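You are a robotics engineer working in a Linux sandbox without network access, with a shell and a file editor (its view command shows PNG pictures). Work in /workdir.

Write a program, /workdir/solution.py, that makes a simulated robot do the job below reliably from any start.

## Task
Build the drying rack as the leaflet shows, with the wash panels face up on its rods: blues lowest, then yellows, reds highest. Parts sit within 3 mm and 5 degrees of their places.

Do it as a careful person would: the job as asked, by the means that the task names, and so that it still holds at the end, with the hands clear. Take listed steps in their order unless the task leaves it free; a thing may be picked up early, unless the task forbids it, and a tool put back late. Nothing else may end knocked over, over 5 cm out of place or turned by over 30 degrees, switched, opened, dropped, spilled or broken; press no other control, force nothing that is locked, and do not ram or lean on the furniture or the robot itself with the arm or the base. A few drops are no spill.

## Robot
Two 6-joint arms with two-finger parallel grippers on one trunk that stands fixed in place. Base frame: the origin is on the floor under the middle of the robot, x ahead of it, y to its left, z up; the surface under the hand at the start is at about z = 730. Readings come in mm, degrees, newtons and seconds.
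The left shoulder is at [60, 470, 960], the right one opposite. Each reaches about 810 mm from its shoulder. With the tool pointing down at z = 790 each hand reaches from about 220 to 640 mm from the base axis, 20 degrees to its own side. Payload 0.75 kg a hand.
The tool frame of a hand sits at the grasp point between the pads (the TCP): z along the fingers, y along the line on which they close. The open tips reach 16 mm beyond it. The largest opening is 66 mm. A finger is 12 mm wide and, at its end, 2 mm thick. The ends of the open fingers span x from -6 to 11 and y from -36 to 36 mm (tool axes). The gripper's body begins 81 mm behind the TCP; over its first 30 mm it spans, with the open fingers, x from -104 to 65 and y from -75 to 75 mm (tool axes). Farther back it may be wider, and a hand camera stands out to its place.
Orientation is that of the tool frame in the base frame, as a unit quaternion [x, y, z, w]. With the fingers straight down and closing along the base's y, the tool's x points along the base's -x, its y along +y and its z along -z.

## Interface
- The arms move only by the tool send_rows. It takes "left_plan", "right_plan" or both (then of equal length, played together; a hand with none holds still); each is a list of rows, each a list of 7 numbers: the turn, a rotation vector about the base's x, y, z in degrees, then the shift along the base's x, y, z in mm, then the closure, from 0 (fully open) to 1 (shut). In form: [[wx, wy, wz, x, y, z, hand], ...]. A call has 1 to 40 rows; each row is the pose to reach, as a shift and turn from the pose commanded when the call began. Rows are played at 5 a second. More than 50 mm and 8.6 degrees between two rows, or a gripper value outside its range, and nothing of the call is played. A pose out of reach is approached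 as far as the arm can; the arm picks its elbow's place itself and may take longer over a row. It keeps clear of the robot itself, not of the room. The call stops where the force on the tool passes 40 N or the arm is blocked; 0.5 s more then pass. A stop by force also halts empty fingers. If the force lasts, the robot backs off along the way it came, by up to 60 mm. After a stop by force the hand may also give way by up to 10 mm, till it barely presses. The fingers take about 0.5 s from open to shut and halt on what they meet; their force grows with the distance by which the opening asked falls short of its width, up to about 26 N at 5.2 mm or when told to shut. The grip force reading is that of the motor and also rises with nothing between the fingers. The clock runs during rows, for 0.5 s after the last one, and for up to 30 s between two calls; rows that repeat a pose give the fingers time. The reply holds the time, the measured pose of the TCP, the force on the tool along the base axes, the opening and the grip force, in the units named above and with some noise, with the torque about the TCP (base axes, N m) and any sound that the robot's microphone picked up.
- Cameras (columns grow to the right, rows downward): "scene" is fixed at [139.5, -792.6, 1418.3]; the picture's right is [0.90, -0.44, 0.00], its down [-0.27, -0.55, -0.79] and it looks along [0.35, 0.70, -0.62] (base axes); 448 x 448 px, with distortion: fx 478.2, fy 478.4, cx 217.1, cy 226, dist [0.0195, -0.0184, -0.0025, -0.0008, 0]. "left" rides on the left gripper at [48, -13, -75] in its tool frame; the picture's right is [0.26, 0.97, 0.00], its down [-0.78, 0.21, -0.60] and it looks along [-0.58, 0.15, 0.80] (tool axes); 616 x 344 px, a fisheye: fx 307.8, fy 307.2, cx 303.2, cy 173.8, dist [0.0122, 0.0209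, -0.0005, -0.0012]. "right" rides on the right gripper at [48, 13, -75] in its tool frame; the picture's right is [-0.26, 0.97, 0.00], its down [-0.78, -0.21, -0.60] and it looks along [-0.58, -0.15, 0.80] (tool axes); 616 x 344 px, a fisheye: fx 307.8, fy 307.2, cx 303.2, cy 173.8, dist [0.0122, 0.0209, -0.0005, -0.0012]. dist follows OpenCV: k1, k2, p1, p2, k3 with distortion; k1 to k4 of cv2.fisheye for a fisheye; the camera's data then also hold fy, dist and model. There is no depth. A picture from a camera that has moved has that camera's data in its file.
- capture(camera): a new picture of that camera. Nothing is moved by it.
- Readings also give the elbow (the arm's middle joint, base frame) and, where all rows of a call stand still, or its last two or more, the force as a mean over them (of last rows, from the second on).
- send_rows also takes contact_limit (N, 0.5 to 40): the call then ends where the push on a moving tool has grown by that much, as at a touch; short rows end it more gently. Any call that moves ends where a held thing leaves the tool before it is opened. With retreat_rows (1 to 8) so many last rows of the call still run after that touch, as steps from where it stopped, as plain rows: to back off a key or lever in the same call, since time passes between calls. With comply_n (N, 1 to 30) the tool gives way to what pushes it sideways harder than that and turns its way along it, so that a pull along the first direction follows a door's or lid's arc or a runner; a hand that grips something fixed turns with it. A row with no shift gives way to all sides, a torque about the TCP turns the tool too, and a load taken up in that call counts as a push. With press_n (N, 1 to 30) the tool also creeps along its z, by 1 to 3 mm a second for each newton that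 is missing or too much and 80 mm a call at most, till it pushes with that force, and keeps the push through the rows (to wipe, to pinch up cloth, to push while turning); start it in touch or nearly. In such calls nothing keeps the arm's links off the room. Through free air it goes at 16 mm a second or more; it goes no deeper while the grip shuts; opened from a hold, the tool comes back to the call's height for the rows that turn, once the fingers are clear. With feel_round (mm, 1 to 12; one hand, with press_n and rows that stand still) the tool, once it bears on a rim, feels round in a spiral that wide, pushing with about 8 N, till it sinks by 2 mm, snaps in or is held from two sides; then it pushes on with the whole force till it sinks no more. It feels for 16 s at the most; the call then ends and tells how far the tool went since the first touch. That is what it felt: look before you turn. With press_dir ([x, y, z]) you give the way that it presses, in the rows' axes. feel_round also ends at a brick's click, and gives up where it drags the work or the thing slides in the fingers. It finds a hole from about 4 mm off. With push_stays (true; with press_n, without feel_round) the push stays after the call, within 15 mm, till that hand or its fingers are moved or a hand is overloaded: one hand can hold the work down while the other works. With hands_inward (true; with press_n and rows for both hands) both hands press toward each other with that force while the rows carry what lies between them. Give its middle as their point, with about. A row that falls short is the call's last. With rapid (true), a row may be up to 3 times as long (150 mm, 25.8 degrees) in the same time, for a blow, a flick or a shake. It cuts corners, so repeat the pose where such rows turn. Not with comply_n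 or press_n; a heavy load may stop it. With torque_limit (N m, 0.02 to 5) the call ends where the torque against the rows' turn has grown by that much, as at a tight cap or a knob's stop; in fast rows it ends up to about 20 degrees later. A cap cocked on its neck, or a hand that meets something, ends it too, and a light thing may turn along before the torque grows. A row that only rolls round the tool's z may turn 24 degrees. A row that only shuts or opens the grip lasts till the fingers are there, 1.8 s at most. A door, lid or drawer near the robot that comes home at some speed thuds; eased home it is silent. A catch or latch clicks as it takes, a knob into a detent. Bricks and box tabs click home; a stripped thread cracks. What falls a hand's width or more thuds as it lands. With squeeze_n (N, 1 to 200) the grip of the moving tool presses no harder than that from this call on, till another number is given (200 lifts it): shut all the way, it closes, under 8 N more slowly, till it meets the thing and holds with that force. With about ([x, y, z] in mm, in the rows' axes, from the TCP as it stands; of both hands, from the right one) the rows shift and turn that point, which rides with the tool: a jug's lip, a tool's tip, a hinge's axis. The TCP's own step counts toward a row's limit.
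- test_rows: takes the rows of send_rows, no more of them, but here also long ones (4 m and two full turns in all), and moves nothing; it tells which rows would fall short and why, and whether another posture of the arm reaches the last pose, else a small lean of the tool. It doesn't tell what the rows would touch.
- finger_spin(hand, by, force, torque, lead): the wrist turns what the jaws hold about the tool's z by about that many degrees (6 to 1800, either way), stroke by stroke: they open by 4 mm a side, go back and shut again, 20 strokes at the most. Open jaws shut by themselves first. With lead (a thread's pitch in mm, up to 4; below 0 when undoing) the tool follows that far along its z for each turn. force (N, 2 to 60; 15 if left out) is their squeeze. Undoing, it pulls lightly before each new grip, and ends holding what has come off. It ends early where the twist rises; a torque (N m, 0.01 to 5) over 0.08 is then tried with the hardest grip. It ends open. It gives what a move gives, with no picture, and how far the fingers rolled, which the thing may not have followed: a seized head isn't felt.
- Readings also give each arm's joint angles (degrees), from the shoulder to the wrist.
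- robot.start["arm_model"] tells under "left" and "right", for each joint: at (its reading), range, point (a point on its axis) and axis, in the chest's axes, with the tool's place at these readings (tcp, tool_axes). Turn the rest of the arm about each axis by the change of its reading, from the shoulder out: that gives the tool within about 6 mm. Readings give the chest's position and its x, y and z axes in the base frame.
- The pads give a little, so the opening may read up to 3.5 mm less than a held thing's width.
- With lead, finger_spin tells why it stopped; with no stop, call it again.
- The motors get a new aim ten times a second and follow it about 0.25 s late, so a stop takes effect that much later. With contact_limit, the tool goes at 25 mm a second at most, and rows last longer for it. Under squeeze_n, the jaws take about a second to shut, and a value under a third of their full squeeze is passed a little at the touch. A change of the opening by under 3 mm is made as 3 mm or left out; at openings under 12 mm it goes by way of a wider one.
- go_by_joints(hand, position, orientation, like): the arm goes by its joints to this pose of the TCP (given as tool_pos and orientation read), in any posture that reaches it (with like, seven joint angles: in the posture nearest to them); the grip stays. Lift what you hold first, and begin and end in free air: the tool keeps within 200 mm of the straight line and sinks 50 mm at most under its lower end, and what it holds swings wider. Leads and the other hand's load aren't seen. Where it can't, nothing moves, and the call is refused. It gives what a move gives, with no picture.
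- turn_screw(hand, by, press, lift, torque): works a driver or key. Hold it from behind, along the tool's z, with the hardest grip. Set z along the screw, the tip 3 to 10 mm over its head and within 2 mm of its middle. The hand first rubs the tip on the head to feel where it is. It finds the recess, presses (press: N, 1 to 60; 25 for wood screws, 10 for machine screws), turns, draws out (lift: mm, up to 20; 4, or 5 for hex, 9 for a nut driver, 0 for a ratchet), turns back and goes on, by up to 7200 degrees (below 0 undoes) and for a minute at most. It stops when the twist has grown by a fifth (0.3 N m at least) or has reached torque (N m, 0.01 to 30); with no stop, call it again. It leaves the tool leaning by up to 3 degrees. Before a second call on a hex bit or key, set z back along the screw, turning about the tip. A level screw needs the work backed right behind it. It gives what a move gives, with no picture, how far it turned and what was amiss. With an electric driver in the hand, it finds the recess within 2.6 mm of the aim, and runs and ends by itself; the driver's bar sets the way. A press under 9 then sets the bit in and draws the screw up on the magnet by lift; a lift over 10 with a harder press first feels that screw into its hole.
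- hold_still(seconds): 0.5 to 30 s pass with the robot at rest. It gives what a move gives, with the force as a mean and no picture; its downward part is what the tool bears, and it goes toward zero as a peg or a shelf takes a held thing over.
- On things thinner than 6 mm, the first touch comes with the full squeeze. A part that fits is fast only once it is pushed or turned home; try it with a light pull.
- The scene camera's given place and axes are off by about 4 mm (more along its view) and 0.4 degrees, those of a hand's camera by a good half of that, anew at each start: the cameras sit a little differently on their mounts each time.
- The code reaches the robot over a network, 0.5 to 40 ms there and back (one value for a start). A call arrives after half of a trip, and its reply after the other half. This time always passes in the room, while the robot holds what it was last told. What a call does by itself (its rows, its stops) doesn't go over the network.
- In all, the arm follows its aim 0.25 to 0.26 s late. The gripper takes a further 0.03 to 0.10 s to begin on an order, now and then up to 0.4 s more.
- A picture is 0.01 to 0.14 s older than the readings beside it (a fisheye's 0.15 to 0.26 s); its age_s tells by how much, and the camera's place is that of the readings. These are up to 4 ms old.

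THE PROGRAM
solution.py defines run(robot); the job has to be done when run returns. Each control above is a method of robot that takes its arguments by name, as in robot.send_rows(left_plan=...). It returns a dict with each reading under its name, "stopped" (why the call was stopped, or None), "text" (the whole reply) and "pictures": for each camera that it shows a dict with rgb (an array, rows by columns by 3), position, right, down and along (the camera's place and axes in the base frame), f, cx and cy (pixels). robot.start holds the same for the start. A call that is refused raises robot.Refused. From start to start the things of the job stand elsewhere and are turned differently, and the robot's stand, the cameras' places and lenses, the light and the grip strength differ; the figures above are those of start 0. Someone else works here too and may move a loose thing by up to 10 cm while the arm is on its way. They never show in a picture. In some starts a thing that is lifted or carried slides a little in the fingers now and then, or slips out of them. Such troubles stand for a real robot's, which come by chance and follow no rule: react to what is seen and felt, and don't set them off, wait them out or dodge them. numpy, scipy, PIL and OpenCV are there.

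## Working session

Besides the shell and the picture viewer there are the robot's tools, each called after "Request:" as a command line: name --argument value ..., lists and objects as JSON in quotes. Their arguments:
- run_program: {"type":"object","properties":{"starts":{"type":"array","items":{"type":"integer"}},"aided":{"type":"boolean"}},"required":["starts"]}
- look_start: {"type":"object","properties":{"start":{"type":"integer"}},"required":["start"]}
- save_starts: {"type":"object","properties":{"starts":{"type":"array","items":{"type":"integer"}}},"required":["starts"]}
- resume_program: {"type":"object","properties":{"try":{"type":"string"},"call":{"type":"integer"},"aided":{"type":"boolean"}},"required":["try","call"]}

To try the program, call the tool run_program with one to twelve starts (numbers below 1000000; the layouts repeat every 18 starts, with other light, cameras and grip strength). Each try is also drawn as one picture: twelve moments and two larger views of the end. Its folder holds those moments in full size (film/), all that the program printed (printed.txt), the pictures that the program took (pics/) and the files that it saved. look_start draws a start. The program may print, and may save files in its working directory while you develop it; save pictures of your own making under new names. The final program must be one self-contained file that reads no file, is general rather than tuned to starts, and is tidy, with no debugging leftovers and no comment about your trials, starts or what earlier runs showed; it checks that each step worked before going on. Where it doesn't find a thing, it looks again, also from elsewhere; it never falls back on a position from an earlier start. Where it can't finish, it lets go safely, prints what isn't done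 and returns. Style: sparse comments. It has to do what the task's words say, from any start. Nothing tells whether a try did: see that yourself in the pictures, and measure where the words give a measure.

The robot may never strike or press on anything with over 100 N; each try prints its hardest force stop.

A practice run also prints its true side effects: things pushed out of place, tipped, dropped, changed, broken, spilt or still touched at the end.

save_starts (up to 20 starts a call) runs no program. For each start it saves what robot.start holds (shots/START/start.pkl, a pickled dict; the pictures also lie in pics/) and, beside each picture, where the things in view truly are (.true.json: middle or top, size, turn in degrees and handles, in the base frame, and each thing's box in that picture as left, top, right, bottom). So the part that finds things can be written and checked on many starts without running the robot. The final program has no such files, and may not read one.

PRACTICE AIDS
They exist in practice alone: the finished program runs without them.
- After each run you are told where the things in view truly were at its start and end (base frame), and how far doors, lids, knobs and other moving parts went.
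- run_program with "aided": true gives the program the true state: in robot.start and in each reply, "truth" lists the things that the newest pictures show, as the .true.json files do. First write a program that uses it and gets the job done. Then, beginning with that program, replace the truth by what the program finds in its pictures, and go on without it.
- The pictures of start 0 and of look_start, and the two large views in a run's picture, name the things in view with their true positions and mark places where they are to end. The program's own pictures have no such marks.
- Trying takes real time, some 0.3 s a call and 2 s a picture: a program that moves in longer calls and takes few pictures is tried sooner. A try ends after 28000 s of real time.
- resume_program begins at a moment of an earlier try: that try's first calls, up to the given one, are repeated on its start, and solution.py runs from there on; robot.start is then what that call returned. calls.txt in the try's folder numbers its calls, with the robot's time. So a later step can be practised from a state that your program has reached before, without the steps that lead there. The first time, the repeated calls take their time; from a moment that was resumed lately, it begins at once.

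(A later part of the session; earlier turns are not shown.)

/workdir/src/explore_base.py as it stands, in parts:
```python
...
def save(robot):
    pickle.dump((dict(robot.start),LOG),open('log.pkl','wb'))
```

```bash
cd /workdir && sed -n 36,96p s/g_plan.py; sed -n 128,225p s/g_plan.py; sed -n 1,17p s/i_build.py; sed -n 525,540p s/i_build.py; sed -n 598,700p s/i_build.py
```

```text
class Grasp:
    """A pose of the tool in a part's frame, with the finger tips `bite` past the point of contact."""

    def __init__(self, R, contact, bite, width, opening, cost, seats=True, press=0.0):
        self.pose, self.contact = pose(contact, R) @ pose(Z * bite - TIP), pose(contact)
        self.width, self.opening, self.cost, self.seats, self.press = width, opening, cost, seats, press
        self.leeway, self.least = min(1, (opening - width) / 9), max(width - 4.5, 1)


@functools.cache
def grasps(shape):
    """Across the thickness, with an offset and a tilt; also those that turn a fallen part upright."""
    # Width, height of the contact, bite, offsets, and openings with their costs.
    width, z, deep, offsets, openings = {
        SIDE: (16, 27, 9, (0, 14, -14, 45, -45, -58), {38: 0, 26: 1.5}),
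        CAP: (16, 11, 7, (0, 20, -20, 40, -40, -56), {38: 0, 26: 1.5}),
        ROD: (10, 0, 6.5, (0, 25, -25, 50, -50, -85), {28: 0, 19: 3}),
        PANEL: (52, 1.5, 6.5, (0, 14, -14, 49, -49), {WIDE: 0, 60: 2})}[shape]
    turns = grid(offsets, [0], [0], (0, 12, -12, 22, -22, -32, -42), list(openings))
    if shape is PANEL:
        turns = np.vstack([turns, grid([0], [180], [0], [0], list(openings)), grid((0, 28, -28), (0, 180), [180], (0, 36, -42, -52), [WIDE])])
    found = []
    for x, yaw, roll, tilt, opening in turns.tolist():
        R, cost = rot(Z * yaw) @ rot(X * roll) @ rot(Y * tilt) @ DOWN, (x / 25) ** 2 + openings[opening] + yaw / 180
        found.append(Grasp(R, (x, 0, z), deep, width, opening, cost, not roll))
        # What lies flat on the mat is taken with the lowest corners of the tips touching it.
        shallow = (z - shape.low[2] - 0.6 - np.ptp(FINGER[0, 1:3]) / 2 * abs(R[2, 0])) / abs(R[2, 2])
        if shape in STANDS and (abs(x) < 30 or x == offsets[-1]):
            found.append(Grasp(R, (x, 0, z), shallow, width, opening, cost + 5 + abs(tilt) / 8, not roll, 1.0 * (shape is PANEL) + 0.5))
    if shape is SIDE:
        found += [Grasp(rot(X * roll) @ rot(Z * 90) @ DOWN, (0, 0, 31.5), 4, 45, 50, 7, seats=False)
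                  for roll in (0, 25, -25, 38, -38, 45, -45, 52, -52)]
        found += [Grasp(rot(X * roll) @ rot(Y * tilt) @ DOWN, (x, 0, 18), 3, SIDE_HEIGHT, 50, 2 + abs(x) / 20, seats=False)
                  for roll, tilt, x in grid((90, -90), (0, 20, -20, -33, -45), (0, 17, -17))]
    if shape is PANEL:
        found += [Grasp(rot(X * 90 * edge) @ rot(Y * tilt) @ DOWN, (x, -22 * edge, 1.5), 10, PANEL_HEIGHT, 26, 2 + abs(x) / 12, seats=False)
                  for edge, tilt, x in grid((1, -1), (0, 18, -18), (0, 25, -25))]
    if shape is CAP:
        found += [Grasp(rot(X * roll) @ rot(Y * tilt) @ DOWN, (x, 0, 9), -1.5, 16 if roll == 180 else CAP_HEIGHT, 26, 2 + abs(x) / 12, seats=False)
                  for roll, tilt, x in grid((90, -90, 180), (0, -18, -36), (0, 25, -25, -50))]
    return [grasp for grasp in found if not inside(apply(inv(grasp.pose), shape.skin), HAND, 6).any()]


def inside(points, boxes, margin):
    return ((points[:, None] > boxes[:, 0] - margin) & (points[:, None] < boxes[:, 1] + margin)).all(2).any(1)


@functools.cache
def symmetries(shape):
    yaws, rolls = (0,) if shape is PANEL else (0, 180), (0, 12, -12, 24, -24) if shape is ROD else (0,)
    return np.array([pose(R=rot(Z * yaw) @ rot(X * roll)) for yaw in yaws for roll in rolls])


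def awkwardness(arm, T, opening, terrain, spare=8):
    """The cost of these tool poses, and of coming straight down to them."""
    cost = np.maximum(arm.strain(T), arm.strain(raised(T, 30), spare))
    fine = cost < 20
    cost[fine] += terrain.cost(T[fine], hand_points(opening))
    return np.where(fine, cost, np.inf)




class Plan:
    """The cheapest ways to bring a part to its goal: at once, or by way of berths and the other hand.

    With no goal, any berth will do from which the part can be taken again.
    With tipping, the part is let go on one edge, to fall onto its next face.
    """

    def __init__(self, arms, shape, start, goal, berths, terrain, tipping):
        self.shape, self.terrain = shape, terrain
        self.holds = list(itertools.product(arms, grasps(shape)))
        self.stops = ([] if goal is None else [(goal, 0)]) + berths
        self.places, penalties = map(np.array, zip(*self.stops))
        self.is_goal = (np.arange(len(penalties)) == 0) & (goal is not None)
        self.own = np.array([grasp.cost + 4 for _, grasp in self.holds])
        # A panel may fall the last few millimetres onto the mat, where the finger tips have no room.
        self.drops = 8.0 * ((self.places[:, 2:3, 3:] < MAT_Z + 4) & (shape is PANEL))
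        self.releases = np.array([on_edge(shape, T, start) if tipping and not final else T
                                  for T, final in zip(self.places, self.is_goal)])
        picks = self.costs(self.places, terrain).min(1)
        puts = self.costs(raised(self.releases, self.drops[:, 0]), terrain).min(1) if tipping or self.drops.any() else picks.copy()
        puts[np.ix_(self.is_goal, [not grasp.seats for _, grasp in self.holds])] = np.inf
        aside = penalties + picks.min(1) + 70 * tipping * (self.places[:, 2, 2] < 0.5)
        self.remaining = aside if goal is None or tipping else np.where(self.is_goal, 0, np.inf)
        for _ in range(4):
            ways = puts + self.remaining[:, None]
            self.onward, self.next = ways.min(0), ways.argmin(0)
            self.remaining = np.minimum(self.remaining, (picks + self.own + self.onward).min(1) + penalties)

    def costs(self, poses, terrain):
        """By pose, symmetry and hold."""
        alike = poses[:, None] @ symmetries(self.shape)
        return np.stack([awkwardness(arm, alike @ grasp.pose, grasp.opening, terrain) for arm, grasp in self.holds], -1)

    def pick(self, part, table, avoid):
        """The cost of the whole way for this part, and the move to begin with."""
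        # Beside something tall the hand may lean away from it: a narrow part turns with the closing pads.
        pivot = Z * self.holds[0][1].contact[2, 3]
        leans = np.array([0] if self.shape is PANEL else [0, 12, -12, 22, -22, 32, -32])
        poses = np.array([raised(part.T @ about(pivot, X * lean), abs(lean) / 7) for lean in leans])
        total = self.costs(poses, table.terrain(part)) + self.own + self.onward + [avoid.count(hold) * 4 for hold in self.holds]
        others = Terrain([other for other in table.parts(PANEL) if other is not part])
        for h, (_, grasp) in enumerate(self.holds if self.shape is PANEL else []):
            # The fingers must not close on a second panel that lies under this one.
            total[..., h] += 30 * (others.room(part.T[None] @ grasp.pose, hand_points(grasp.width - 2))[0, Terrain.TOUCH] < 0)
        total[1:] += np.abs(leans[1:, None, None]) / 3 + [6 if grasp.seats else np.inf for _, grasp in self.holds]
        k, s, h = np.unravel_index(total.argmin(), total.shape)
        symmetry, via = symmetries(self.shape)[s], [] if self.is_goal[self.next[h]] else [self.stops[self.next[h]]]
        return total[k, s, h], Move(part, *self.holds[h], symmetry, inv(part.T @ symmetry) @ poses[k] @ symmetry, via)

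    def put(self, move):
        """The remaining cost for the part in the hand, where it is let go and comes to rest, and whether that is the goal."""
        alike = self.releases[:, None] @ symmetries(self.shape)
        # The planned grasp stands in where the part has shifted in the fingers and just misses every place.
        actual, planned = (awkwardness(move.arm, raised(alike @ grasp, self.drops), move.grasp.opening, self.terrain, 5)
                           for grasp in (inv(move.part.local), move.grasp.pose))
        total = np.minimum(actual, planned + 6) + self.remaining[:, None]
        total[self.is_goal] += 0 if move.grasp.seats else np.inf
        p, s = np.unravel_index(total.argmin(), total.shape)
        return total[p, s], alike[p, s], self.places[p] @ symmetries(self.shape)[s], self.is_goal[p]


class Move:
    """One part's way from a grip to a release, with the berth that is planned for it, if any."""

    def __init__(self, part, arm, grasp, symmetry, lean, via):
        self.part, self.arm, self.grasp, self.symmetry, self.lean, self.via = part, arm, grasp, symmetry, lean, via
        self.slot = self.origin = self.held = None
        self.may_put_back, self.alarms = True, 0
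        # The camera can't tell how a rod, or a panel that it sees edge on, sits in the hand.
        self.blind = part.shape is ROD or grasp.width == PANEL_HEIGHT

    def sag(self, before):
        """How much lower some point of the held part hangs than at an earlier pose in the hand."""
        return ((apply(before, self.part.shape.skin) - apply(self.part.local, self.part.shape.skin)) @ self.arm.T[2, :3]).max()

    def rolled(self):
        """Whether the grip's width tells that a cap lies on another face than it seemed to."""
        return self.part.shape is CAP and (self.arm.opening > 16) != (self.grasp.width > 16)

    def play(self, lengthwise=0.4):
        """The way that the held part may slide down between the pads, and the doubt about its pose."""
        down, lever = unit(-self.arm.T[2, :3] * [1, 0, 1]), self.part.local[:3, 3] - PADS
        return down, np.array([np.r_[shift, 0, 0, 0] for shift in (3 * down, lengthwise * np.cross(Y, down), 0.3 * Y)]
                              + [np.r_[np.radians(np.cross(turn, lever)), turn] for turn in (3 * Y, 0.6 * X, 0.6 * Z)])

# ---------------------------------------------------------------- the job

# Tool poses of the left hand for the first look: x, y, z, yaw, tilt, lean. The right hand mirrors them.
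SURVEY = np.array([(340, 140, 970, 0, 0, 0), (420, 120, 930, 0, -18, 0), (430, 150, 930, -60, -5, 0),
                   (400, 70, 910, -10, 20, 15), (330, 170, 920, -90, -15, 0), (300, 60, 920, 20, -20, -15),
                   (320, 280, 920, 0, -22, 0), (480, 260, 920, -10, -20, 0), (400, 280, 920, 65, -5, 0),
                   (460, 440, 920, 0, -18, 0), (310, 460, 930, 10, -10, 10), (480, 430, 920, -75, 10, 0)])
PARK = np.array([300, 330, 970, 0, 0, 0])
# Parts are let go this high above their places: the soft arm would shake the rack if it touched it.
FALL = {SIDE: PEG_HEIGHT + 4.5, CAP: PEG_HEIGHT + 4.5, ROD: NOTCH_DEPTH + 2, PANEL: 4.5}
# The axes along which nothing guides a part, and where to aim next if it misses the pegs.
LOOSE = {SIDE: np.zeros(3), CAP: np.zeros(3), ROD: Y, PANEL: X + Y}
# Seen from the robot's side, a panel seems this much farther away than it is.
PANEL_BIAS = 0.6
DITHER = np.array([0 * X, 0 * X, 1.5 * X, -1.5 * X, 3 * X, -3 * X])


    def recover(self, arm, move):
        """After a stop: puts down what is still held, or finds what has fallen and checks what it may have hit."""
        part, table = arm.load, self.table
        if part and arm.opening > move.grasp.least:
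            arm.slide(arm.within_reach(raised(arm.T, 30)), 8)
        else:
            self.release(arm, max(arm.opening, 30))
        if move and move.arm.load:
            self.put(move)
        elif part:
            floor = np.median(table.terrain(part).under(apply(part.T, part.shape.skin))[:, 0])
            part.set(raised(part.T, floor + 10 - part.middle[2]))
            self.lose(part)

    # ------------------------------------------------------------ deciding

    def choose(self, slot, parts, avoid):
        """The easiest move, if any, that brings one of these parts toward the slot, or with no slot out of the way."""
        parts = [part for part in parts if not self.table.pinned(part)]
        if not parts:
            return None
        if parts[0].shape is CAP:
            parts = [part for part in parts if part.T[2, 2] > 0.7] or parts
        for berths in (False, True) if slot else (True,):
            plan = self.plan(parts, slot, berths, parts[0].T)
            # The parts nearest to the rack go first, to leave room around it.
            cost, move = min((plan.pick(part, self.table, avoid) for part in parts),
                             key=lambda entry: entry[0] + min(norm(entry[1].part.middle - self.table.base.middle), 270) / 25)
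            if cost < 16:
                break
        move.slot = slot
        log('plan', str(slot), cost, not move.via, move.arm.name, 'from', move.part.middle, 'grasp', gap(move.grasp.pose, pose(R=DOWN)), move.grasp.opening)  # dev
        return move if np.isfinite(cost) else None

    def make_room(self, parts, avoid):
        """A move that clears away something that hems these parts in."""
        movable = [other for other in self.table.things[2:] if not self.slot_of(other)] + self.exposed()[-1:]
        points = np.vstack([apply(part.T, part.shape.skin) for part in parts])
        distances = {other: norm(apply(other.T, other.shape.skin)[:, None] - points, axis=2).min()
                     for other in movable if other not in parts}
        for other in sorted(distances, key=distances.get)[:3]:
            if distances[other] < 60 and (move := self.choose(None, [other], avoid)):
                return move
        raise Stuck(f'a {parts[0].shape.name} is out of reach')

    def advance(self, step, avoid):
        """Finds what is missing, or else makes one move."""
        if self.lost:
            shape, point = self.lost[0]
            if len(self.table.parts(shape)) < PARTS[shape] and not (self.search(shape, point) or self.search(shape, point + 30 * X)):
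                raise Stuck(f'a {shape.name} was lost')
            del self.lost[0]
            return
        for rod, slot in itertools.product(self.table.parts(ROD), self.slots):
            slid = slot.takes(rod) and slot not in self.filled() and slot.fits(inv(self.table.base.T) @ rod.T, 12)
            if slid and (self.push_rod(rod, slot) or slot in self.filled()):
                return
        slot, parts = self.next_move(step)
        if not parts:
            if not self.search(slot.shape, self.table.base.middle):
                raise Stuck(f'a {slot.shape.name} was not found')
            return
        move = self.choose(slot, parts, avoid)
        if not move and any(self.sweep(part, slot) for part in parts if not self.table.pinned(part)):
            return
        move = self.move = move or self.make_room(parts, avoid)
        avoid.append((move.arm, move.grasp))
        move.part.local = move.part.local @ move.symmetry
        if not self.pick(move):
            return
        view, move.may_put_back = self.look(move.arm), len(avoid) < 4
        held_well, shift = self.measure_load(move, view), self.measure_shift(move, view)
        if move.may_put_back and (not held_well or shift > 6 or move.rolled()):
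            self.put_back(move)
        else:
            self.put(move)
            if norm(move.part.T[:3, 3] - move.origin[1][:3, 3]) > 8:
                avoid.clear()

    def build(self):
        self.take_stock()
        rounds, avoid, stopped, unchecked = {}, [], None, [step for step in self.steps if step[0].shape is ROD]
        while (step := next((step for step in self.steps if not self.filled().keys() >= set(step)), None)) or unchecked:
            current = (step or unchecked[0])[0]
            rounds[current] = rounds.get(current, 0) + 1
            if rounds[current] > 30:
                raise Stuck('the parts would not sit')
            try:
                if stopped:
                    self.recover(stopped, self.move)
                    stopped = None
                elif step:
                    self.advance(step, avoid)
                else:
                    # The rods slide easily, so they are measured once more at the end.
                    first, *others = [self.filled()[slot] for slot in unchecked.pop(0)]
                    self.inspect(first, others)
            except Halted as halt:
                stopped = halt.arm

    def finish(self):
        """Puts back what is still held, and takes the hands away."""
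        for arm in self.arms:
            for _ in range(3):
                try:
                    if arm.load and arm.opening > self.move.grasp.least:
                        self.put_back(self.move)
                    if arm.load:
                        self.release(arm, self.move.grasp.opening)
                    self.cross(arm, mirrored(arm, PARK))
                    break
                except (Halted, Stuck, arm.robot.Refused):
                    continue


def run(robot):
    builder = Builder(robot)
    try:
        builder.build()
```

```bash
cd /workdir; cat sm.py | head -40; python sm.py 034 2>&1 | cut -c1-220 | head -50; sed -n 167,192p s/i_build.py; sed -n 85,144p s/i_build.py
```

```text
# sm.py RUN [starts]: one line per start with every placement
import re,sys,glob
for d in sorted(glob.glob('runs/%s_start*'%sys.argv[1])):
    if sys.argv[2:] and d.split('start')[1] not in sys.argv[2:]: continue
    out=[];puts=0
    for l in open(d+'/log.txt'):
        if ' plan ' in l:
            m=re.search(r'the (\w)\w+ (?:\w+ )?(side|rod|panel|cap)',l);cur=(m.group(1)+m.group(2)[0].upper() if m else 'X')+('<' if ' left from' in l else '>')
            if ' inf ' in l: out.append('INF')
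            puts=0;at=l.split()[0]
        if ' put ' in l: puts+=1
        if ' placed ' in l:
            v=[float(x) for x in re.search(r'\[(.*?)\]',l).group(1).split()]
            out.append(cur+('%.1f,%.1f'%tuple(v[:2]) if len(v)==6 else '*')+('x%d'%puts if puts>1 else ''))
        if 'STOPPED' in l: out.append('DROP@' +l.split()[0] if 'held' in l else 'STOP@'+l.split()[0])
        if ' push ' in l: out.append('push%s'%l.split()[8])
        if ' rod at ' in l: out[-1]+='>'+l.split()[-1]
        if ' search ' in l: out.append('search@'+l.split()[0])
        if 'amiss' in l: out.append('amiss@'+l.split()[0])
        if 'Error' in l: out.append(l.strip())
    print(d[9:],*out,open(d+'/printed.txt').read()[:60])
start111 lS<0.6,-0.1 rS<* rS>0.1,-0.2 fR>-0.1,0.5 nR>-0.1,-0.2 lP>-0.4,-0.2 rP>-0.0,-0.2 lS<0.7,0.1 rS<* rS>0.7,-0.8 fR<* DROP@399 search@402 fR>-0.2,0.3 nR<-0.2,0.3 lP>* lP>0.4,-1.2 rP>0.5,-0.7 lS<1.2,0.2 rS<* rS>0.8,-0
start112 lS<1.1,-0.2 rS<* rS<* rS<* rS<* rS<* rS>0.7,-0.1 fR>-0.1,0.5 nR>-0.1,-1.0 lP>-0.8,0.5 rP>1.9,-0.4 lS<1.1,-0.1x2 X<* rP>0.2,0.3 lS<0.7,0.5 rS<* rS>0.3,-0.8 fR<* fR>-0.6,3.5 push3.5>1.0 nR<-0.2,2.0 push2.0>1.5 lP>
start113 lS<-0.1,-0.3 rS<* rS>0.5,0.3 fR>-0.0,0.8 nR>0.1,0.8 lP>-0.1,-0.0 rP>-0.5,0.3 lS<-0.1,0.2 rS<* rS>0.4,0.0 fR<-0.1,-0.8 nR<0.0,-0.5 lP>* lP>0.3,0.3 rP>0.5,-0.2 DROP@537 search@540 lS<-0.0,0.3 rS<* rS>0.3,-0.4 fR<-
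start114 lS<0.1,-0.2 rS<* rS>0.2,0.2 fR<-0.2,-1.7 push-1.7>-0.0 nR<0.0,-0.8 lP>* lP<1.7,0.1 rP>-0.1,0.3 lS<0.1,0.2 rS<* rS>0.8,-0.3 fR<-0.3,0.0 nR<-0.1,-0.2 lP>* lP<0.0,-0.1 rP>-0.5,-0.4 lS<0.3,0.3 rS<* rS>1.0,-0.3 fR<-0
start115 lS<0.5,-0.1 rS<0.2,-0.7 fR<-0.3,-1.2 nR<0.1,0.5 lP>* lP<-0.7,0.3 rP>1.2,0.3 lS<-0.2,-0.3 rS<0.7,-0.2 fR<-0.0,-0.2 nR<-0.0,0.2 lP>* lP<1.1,-1.3 rP>-0.7,0.1 lS<0.4,-0.5 rS<0.2,-0.1x2 fR<0.0,-0.7 nR<-0.0,0.0 lP>* l
start116 lS<0.4,0.1 rS<* rS>0.5,-1.1 fR>0.1,1.0 nR>-0.1,-1.0 lP>* lP<0.4,1.0 rP>0.2,-0.1 lS<0.7,0.3 rS<* rS>0.6,-0.3 fR<-0.2,1.0 nR<-0.1,-2.0 push-2.0>-2.0 push-2.0>0.7 lP>* lP>0.7,-1.3 rP>1.0,-0.5 lS<1.5,0.4x2 rS<* rS>0
start117 lS<0.1,0.2 rS<* rS>0.2,0.1 fR>-0.1,-1.0 nR>-0.2,1.2 lP>0.0,0.2 rP>-0.8,-1.1 lS<-0.2,0.6 rS<* rS>0.9,0.4 fR<-0.0,-1.0 nR<0.0,-1.0 lP>* lP>0.3,-0.3 rP>0.7,-0.4 lS<-0.1,1.0 rS<* rS>0.2,0.7 fR<-0.1,1.3 nR<-0.1,-1.0 
start119 lS<0.2,-0.4 rS<* rS>0.9,-0.0 fR<0.1,0.2 nR<0.0,-1.5 lP>0.5,-0.6 rP>0.2,0.0 lS<-0.4,0.5 rS<* rS>-0.3,-0.9 fR<-0.1,0.3 nR<-0.1,-1.0 lP>* DROP@430 search@433 lP>-0.9,-0.9 DROP@508 search@511 rP>0.0,-0.8 lS<-0.0,0.6
start121 lS<-0.1,0.1 rS<* rS>-0.1,0.3 fR<-0.2,-1.5 nR<0.2,-0.0 lP>0.8,-0.4 rP>0.5,-0.1 lS<-0.6,0.4 rS<* rS>0.1,0.0 fR<-0.1,0.0 nR<-0.2,0.5 lP>* lP>-0.8,-1.5 rP>1.4,0.5 lS<-0.4,0.8 rS<* rS<* rS>-0.2,-0.1 fR<-0.5,-2.2 push
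start122 lS<0.4,-0.1 rS<* rS>-0.0,0.1 fR<-0.1,0.8 nR<-0.3,-0.5 lP>* lP<-0.1,-1.1 rP>1.8,0.4 lS<0.2,0.3 rS<* rS>-0.0,0.2 fR<-0.1,-1.0 nR<-0.2,-0.5 lP>* lP<0.0,-0.4 rP>1.5,0.1 lS<-0.1,0.1 rS<* rS>0.2,0.0 fR<-0.2,-0.5 nR<-0
start123 lS<0.6,-0.2 rS<* rS>-1.1,0.1 fR<0.1,0.5 nR<0.1,0.5 lP>* lP<0.7,0.7 rP>2.8,-0.6 rP<0.3,0.2 push2.5>2.5 push2.5>-0.7 lS<-0.2,0.3 rS<* rS>-1.5,-0.5 fR<-0.2,-1.5 nR<-0.2,-0.5 lP>* lP<1.3,-0.1 rP>1.3,-0.3 lS<0.2,0.9 
start124 lS<0.3,-0.3 rS<* rS>0.3,-0.2 fR>0.0,-1.8 push-1.8>-0.5 nR>0.1,-1.3 lP>-0.4,-0.4 rP>0.6,-0.3 lS<0.9,0.6 rS<* rS>1.1,-0.6 fR<* fR>-0.0,-1.2x2 nR<-0.2,-0.7 lP>* lP>-0.5,-1.1 rP>0.1,-0.5 lS<0.8,0.3 rS<* rS>2.2,-0.5 
    def search(self, shape, point):
        """Looks for a missing part at this point, then around it, then everywhere; says whether it turned up."""
        table, views, places = self.table, [], [point, point, point]
        log('search', shape.name, point)  # dev
        for turn, radius in enumerate((150, 230, 230, 1000)):
            area = np.clip(point[:2] + [[-radius], [radius]], *table.area())
            for place in places if turn < 3 else []:
                views += self.look_at(place, views)
            views += self.survey(SURVEY) if turn == 3 else []
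            if turn == 1:
                for part in self.near(point, loose_only=True):
                    if self.seen(part, views) is False:
                        self.lose(part)
            count = len(table.things)
            places = table.find(shape, views, area, True) if views else []
            SEARCHES.append((len(REC), shape, area, list(views), [(t.shape, t.T) for t in table.things[:count]]))  # dev
            found = table.things[count:]
            for part in found:
                table.name_panels(views)
                neighbours = dict.fromkeys(self.near(point) + self.near(part.middle))
                self.inspect(part, [other for other in neighbours if other is not part], views[-3:])
            if any(part in table.things for part in found):
                return True
            places += [point * [1, 1, 0] + Z * MAT_Z + rot(Z * (a + 45 * turn)) @ X * 90 for a in (0, 120, 240)]
        return False

    def travel(self, arm, T):
        """Up, across as low as is safe, and down; the other arm makes way first."""
        for other in self.arms:
            if other is not arm and norm(gap(other.meant, mirrored(other, PARK))) > 20:
                self.cross(other, mirrored(other, PARK))
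        self.cross(arm, T)

    def cross(self, arm, T):
        start, terrain, points = arm.meant, self.table.terrain(), self.outline(arm)
        for extra in range(0, 200, 10):
            height = max(start[2, 3], T[2, 3]) + extra
            a, b = (arm.within_reach(raised(P, height - P[2, 3])) for P in (start, T))
            path = arm.arc(arm.joints(a), arm.joints(b), 10)
            if terrain.room(np.array([arm.pose_at(q) for q in path]), points)[:, Terrain.TRAVEL].min() >= 0 or height > 990:
                break
        up = arm.line(start, a, 25) + [arm.joints(a)] if height > start[2, 3] + 3 else []
        down = [path[-1]] + arm.line(b, T, 22) if height > T[2, 3] + 3 else []
        arm.play(up + arm.arc(arm.joints(a), path[-1], 30) + down + [arm.joints(T)] * 2)
        arm.learn()

    # ------------------------------------------------------------ looking

    def survey(self, rows):
        views = []
        for arm in self.arms:
            for row in rows:
                self.travel(arm, self.above(arm, mirrored(arm, row)))
                views.append(self.table.picture(arm))
        return views

    def look_at(self, point, earlier, square_to=None):
        """A picture of this point, from another direction than the earlier views, and square to an axis if one is given."""
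        terrain, found, yaws = self.table.terrain(), [], range(-120, 121, 30) if square_to is None else range(-48, 49, 6)
        seen_from = np.array([view.camera()[:3, 3] - point for view in earlier] or [-Z])
        screens = [thing for thing in self.table.things if thing.holder not in self.arms
                   and not inside(apply(inv(thing.T), point), thing.shape.body, 3).any()]
        for arm in [arm for arm in self.arms if arm.load] or self.arms:
            lens = LENS * [1, arm.side, 1]
            poses = np.array([hand_pose(point, yaw, tilt) @ pose(unit(lens) * far - lens)
                              for yaw, tilt, far in grid(yaws, range(-28, 22, 7), (160, 190, 240, 290))])
            cost = arm.strain(poses) + np.where(terrain.room(poses, self.outline(arm))[:, Terrain.TRAVEL] < 0, np.inf, 0)
            eyes = apply(poses, [lens])[:, 0] - point
            cost += np.maximum(norm(eyes, axis=1), 190 if square_to is None else 0) / 25 + angle(eyes, Z) / 15
            cost += np.maximum(0, 40 - angle(eyes[:, None], seen_from).min(1)) / 3 + norm(poses[:, :3, 3] - arm.T[:3, 3], axis=1) / 200
            cost += 4 * sum(hidden(None, point + X * dx, eyes + point, screens) for dx in (-4, 0, 4))
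            cost += 0 if square_to is None else np.abs(angle(eyes, square_to) - 88) / 1.5
            found.append((cost.min(), arm, poses[cost.argmin()]))
        cost, arm, T = min(found, key=lambda entry: entry[0])
        if not np.isfinite(cost):
            return []
        self.travel(arm, T)
        return [self.look(arm)]

    def look(self, arm):
        view = self.table.picture(arm)
        self.table.align(view)
        log('  look', view.number, arm.name, view.slack, self.table.base.offset[[0, 1, 5]], *['%s%d/%d' % (t.shape.name[0], 100 * s @ c / c.sum(), c.sum()) for t in self.table.things for s, c in [support(t, [view], self.table.things)] if c.sum() > 20])  # dev
        VIEWS.append((view, [(t, t.local, t.holder) for t in self.table.things]))  # dev
        return view
```

```bash
cd /workdir && python - <<'E'
from PIL import Image, ImageDraw
import glob, os
fs=sorted(glob.glob('runs/035_start125/film/*.png'))
box=(300,150,410,250)
w,h=(box[2]-box[0])*3,(box[3]-box[1])*3
W=Image.new('RGB',(w*4,h*3))
for i,f in enumerate(fs):
    im=Image.open(f).convert('RGB').crop(box).resize((w,h),Image.BICUBIC)
    ImageDraw.Draw(im).text((5,5),os.path.basename(f),fill=(0,255,0))
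    W.paste(im,((i%4)*w,(i//4)*h))
W.save('v/b125.png')
E
```

```text
(no output)
```

View /workdir/v/b125.png

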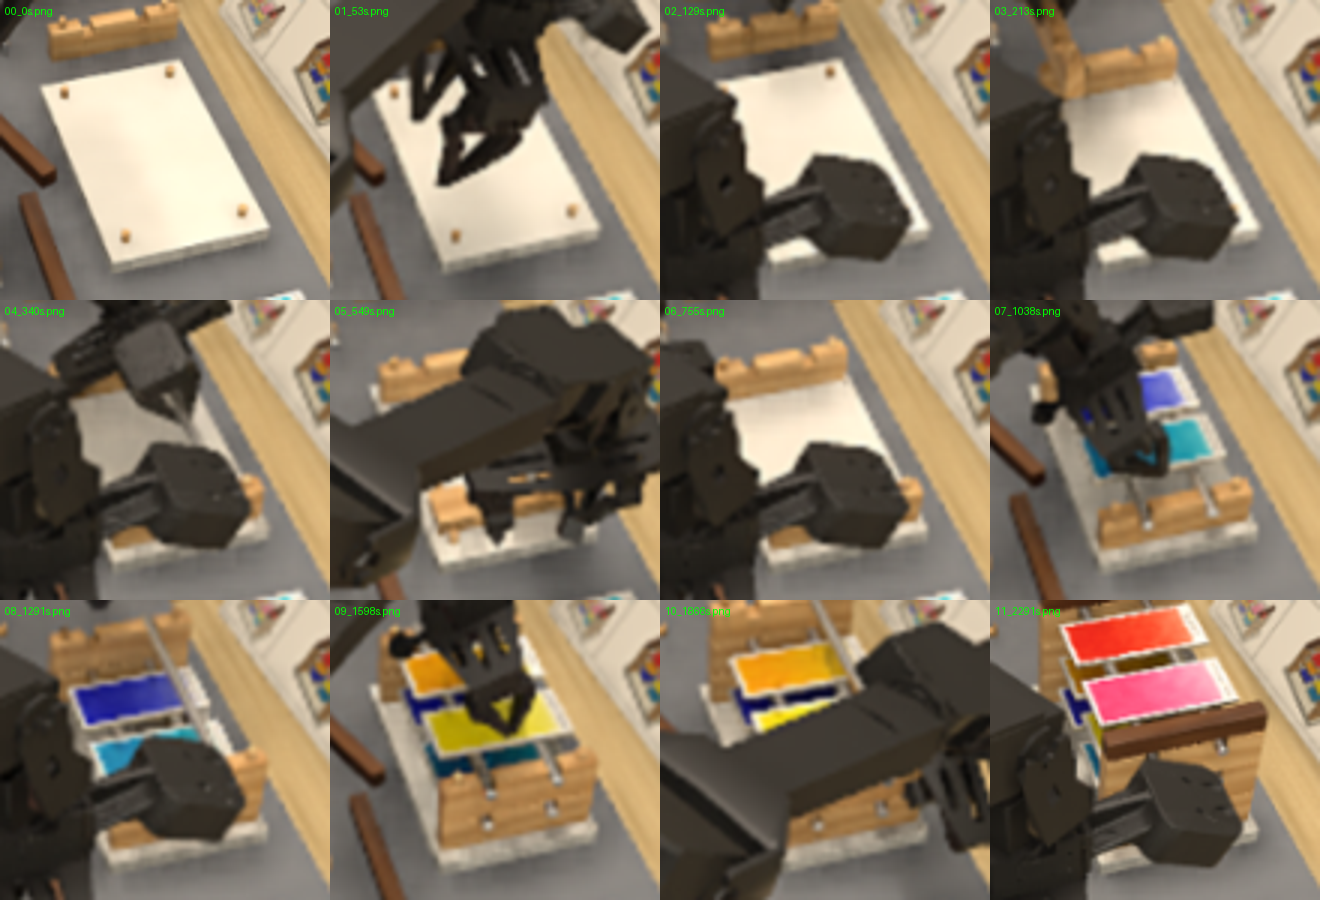

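```bash
cd /workdir && cat > seq.py <<'E'
# seq.py RUN_startK t0 t1 [every]: tiles the hand pictures between two robot times -> v/a.png
from PIL import Image, ImageDraw
import glob, os, sys
d='runs/'+sys.argv[1]
fs=sorted(glob.glob(d+'/pics/*.png'),key=lambda f:int(os.path.basename(f).split('_')[0]))
caps=[l.split() for l in open(d+'/calls.txt') if 'capture' in l]
fs=fs[len(fs)-len(caps):]
sel=[(f,c) for f,c in zip(fs,caps) if float(sys.argv[2])<float(c[1])<float(sys.argv[3])][::int((sys.argv[4:] or [1])[0])]
print(len(sel))
w,h,n=308,172,5
W=Image.new('RGB',(w*n,h*((len(sel)+n-1)//n)))
for i,(f,c) in enumerate(sel):
    im=Image.open(f).convert('RGB').resize((w,h))
    D=ImageDraw.Draw(im);D.rectangle((0,0,190,13),fill=0);D.text((3,1),f'{os.path.basename(f)[:-4]} c{c[0]} {c[1]}s',fill=(0,255,0))
    W.paste(im,((i%n)*w,(i//n)*h))
W.save('v/a.png')
E
python seq.py 035_start125 322 620
```

```text
23
```

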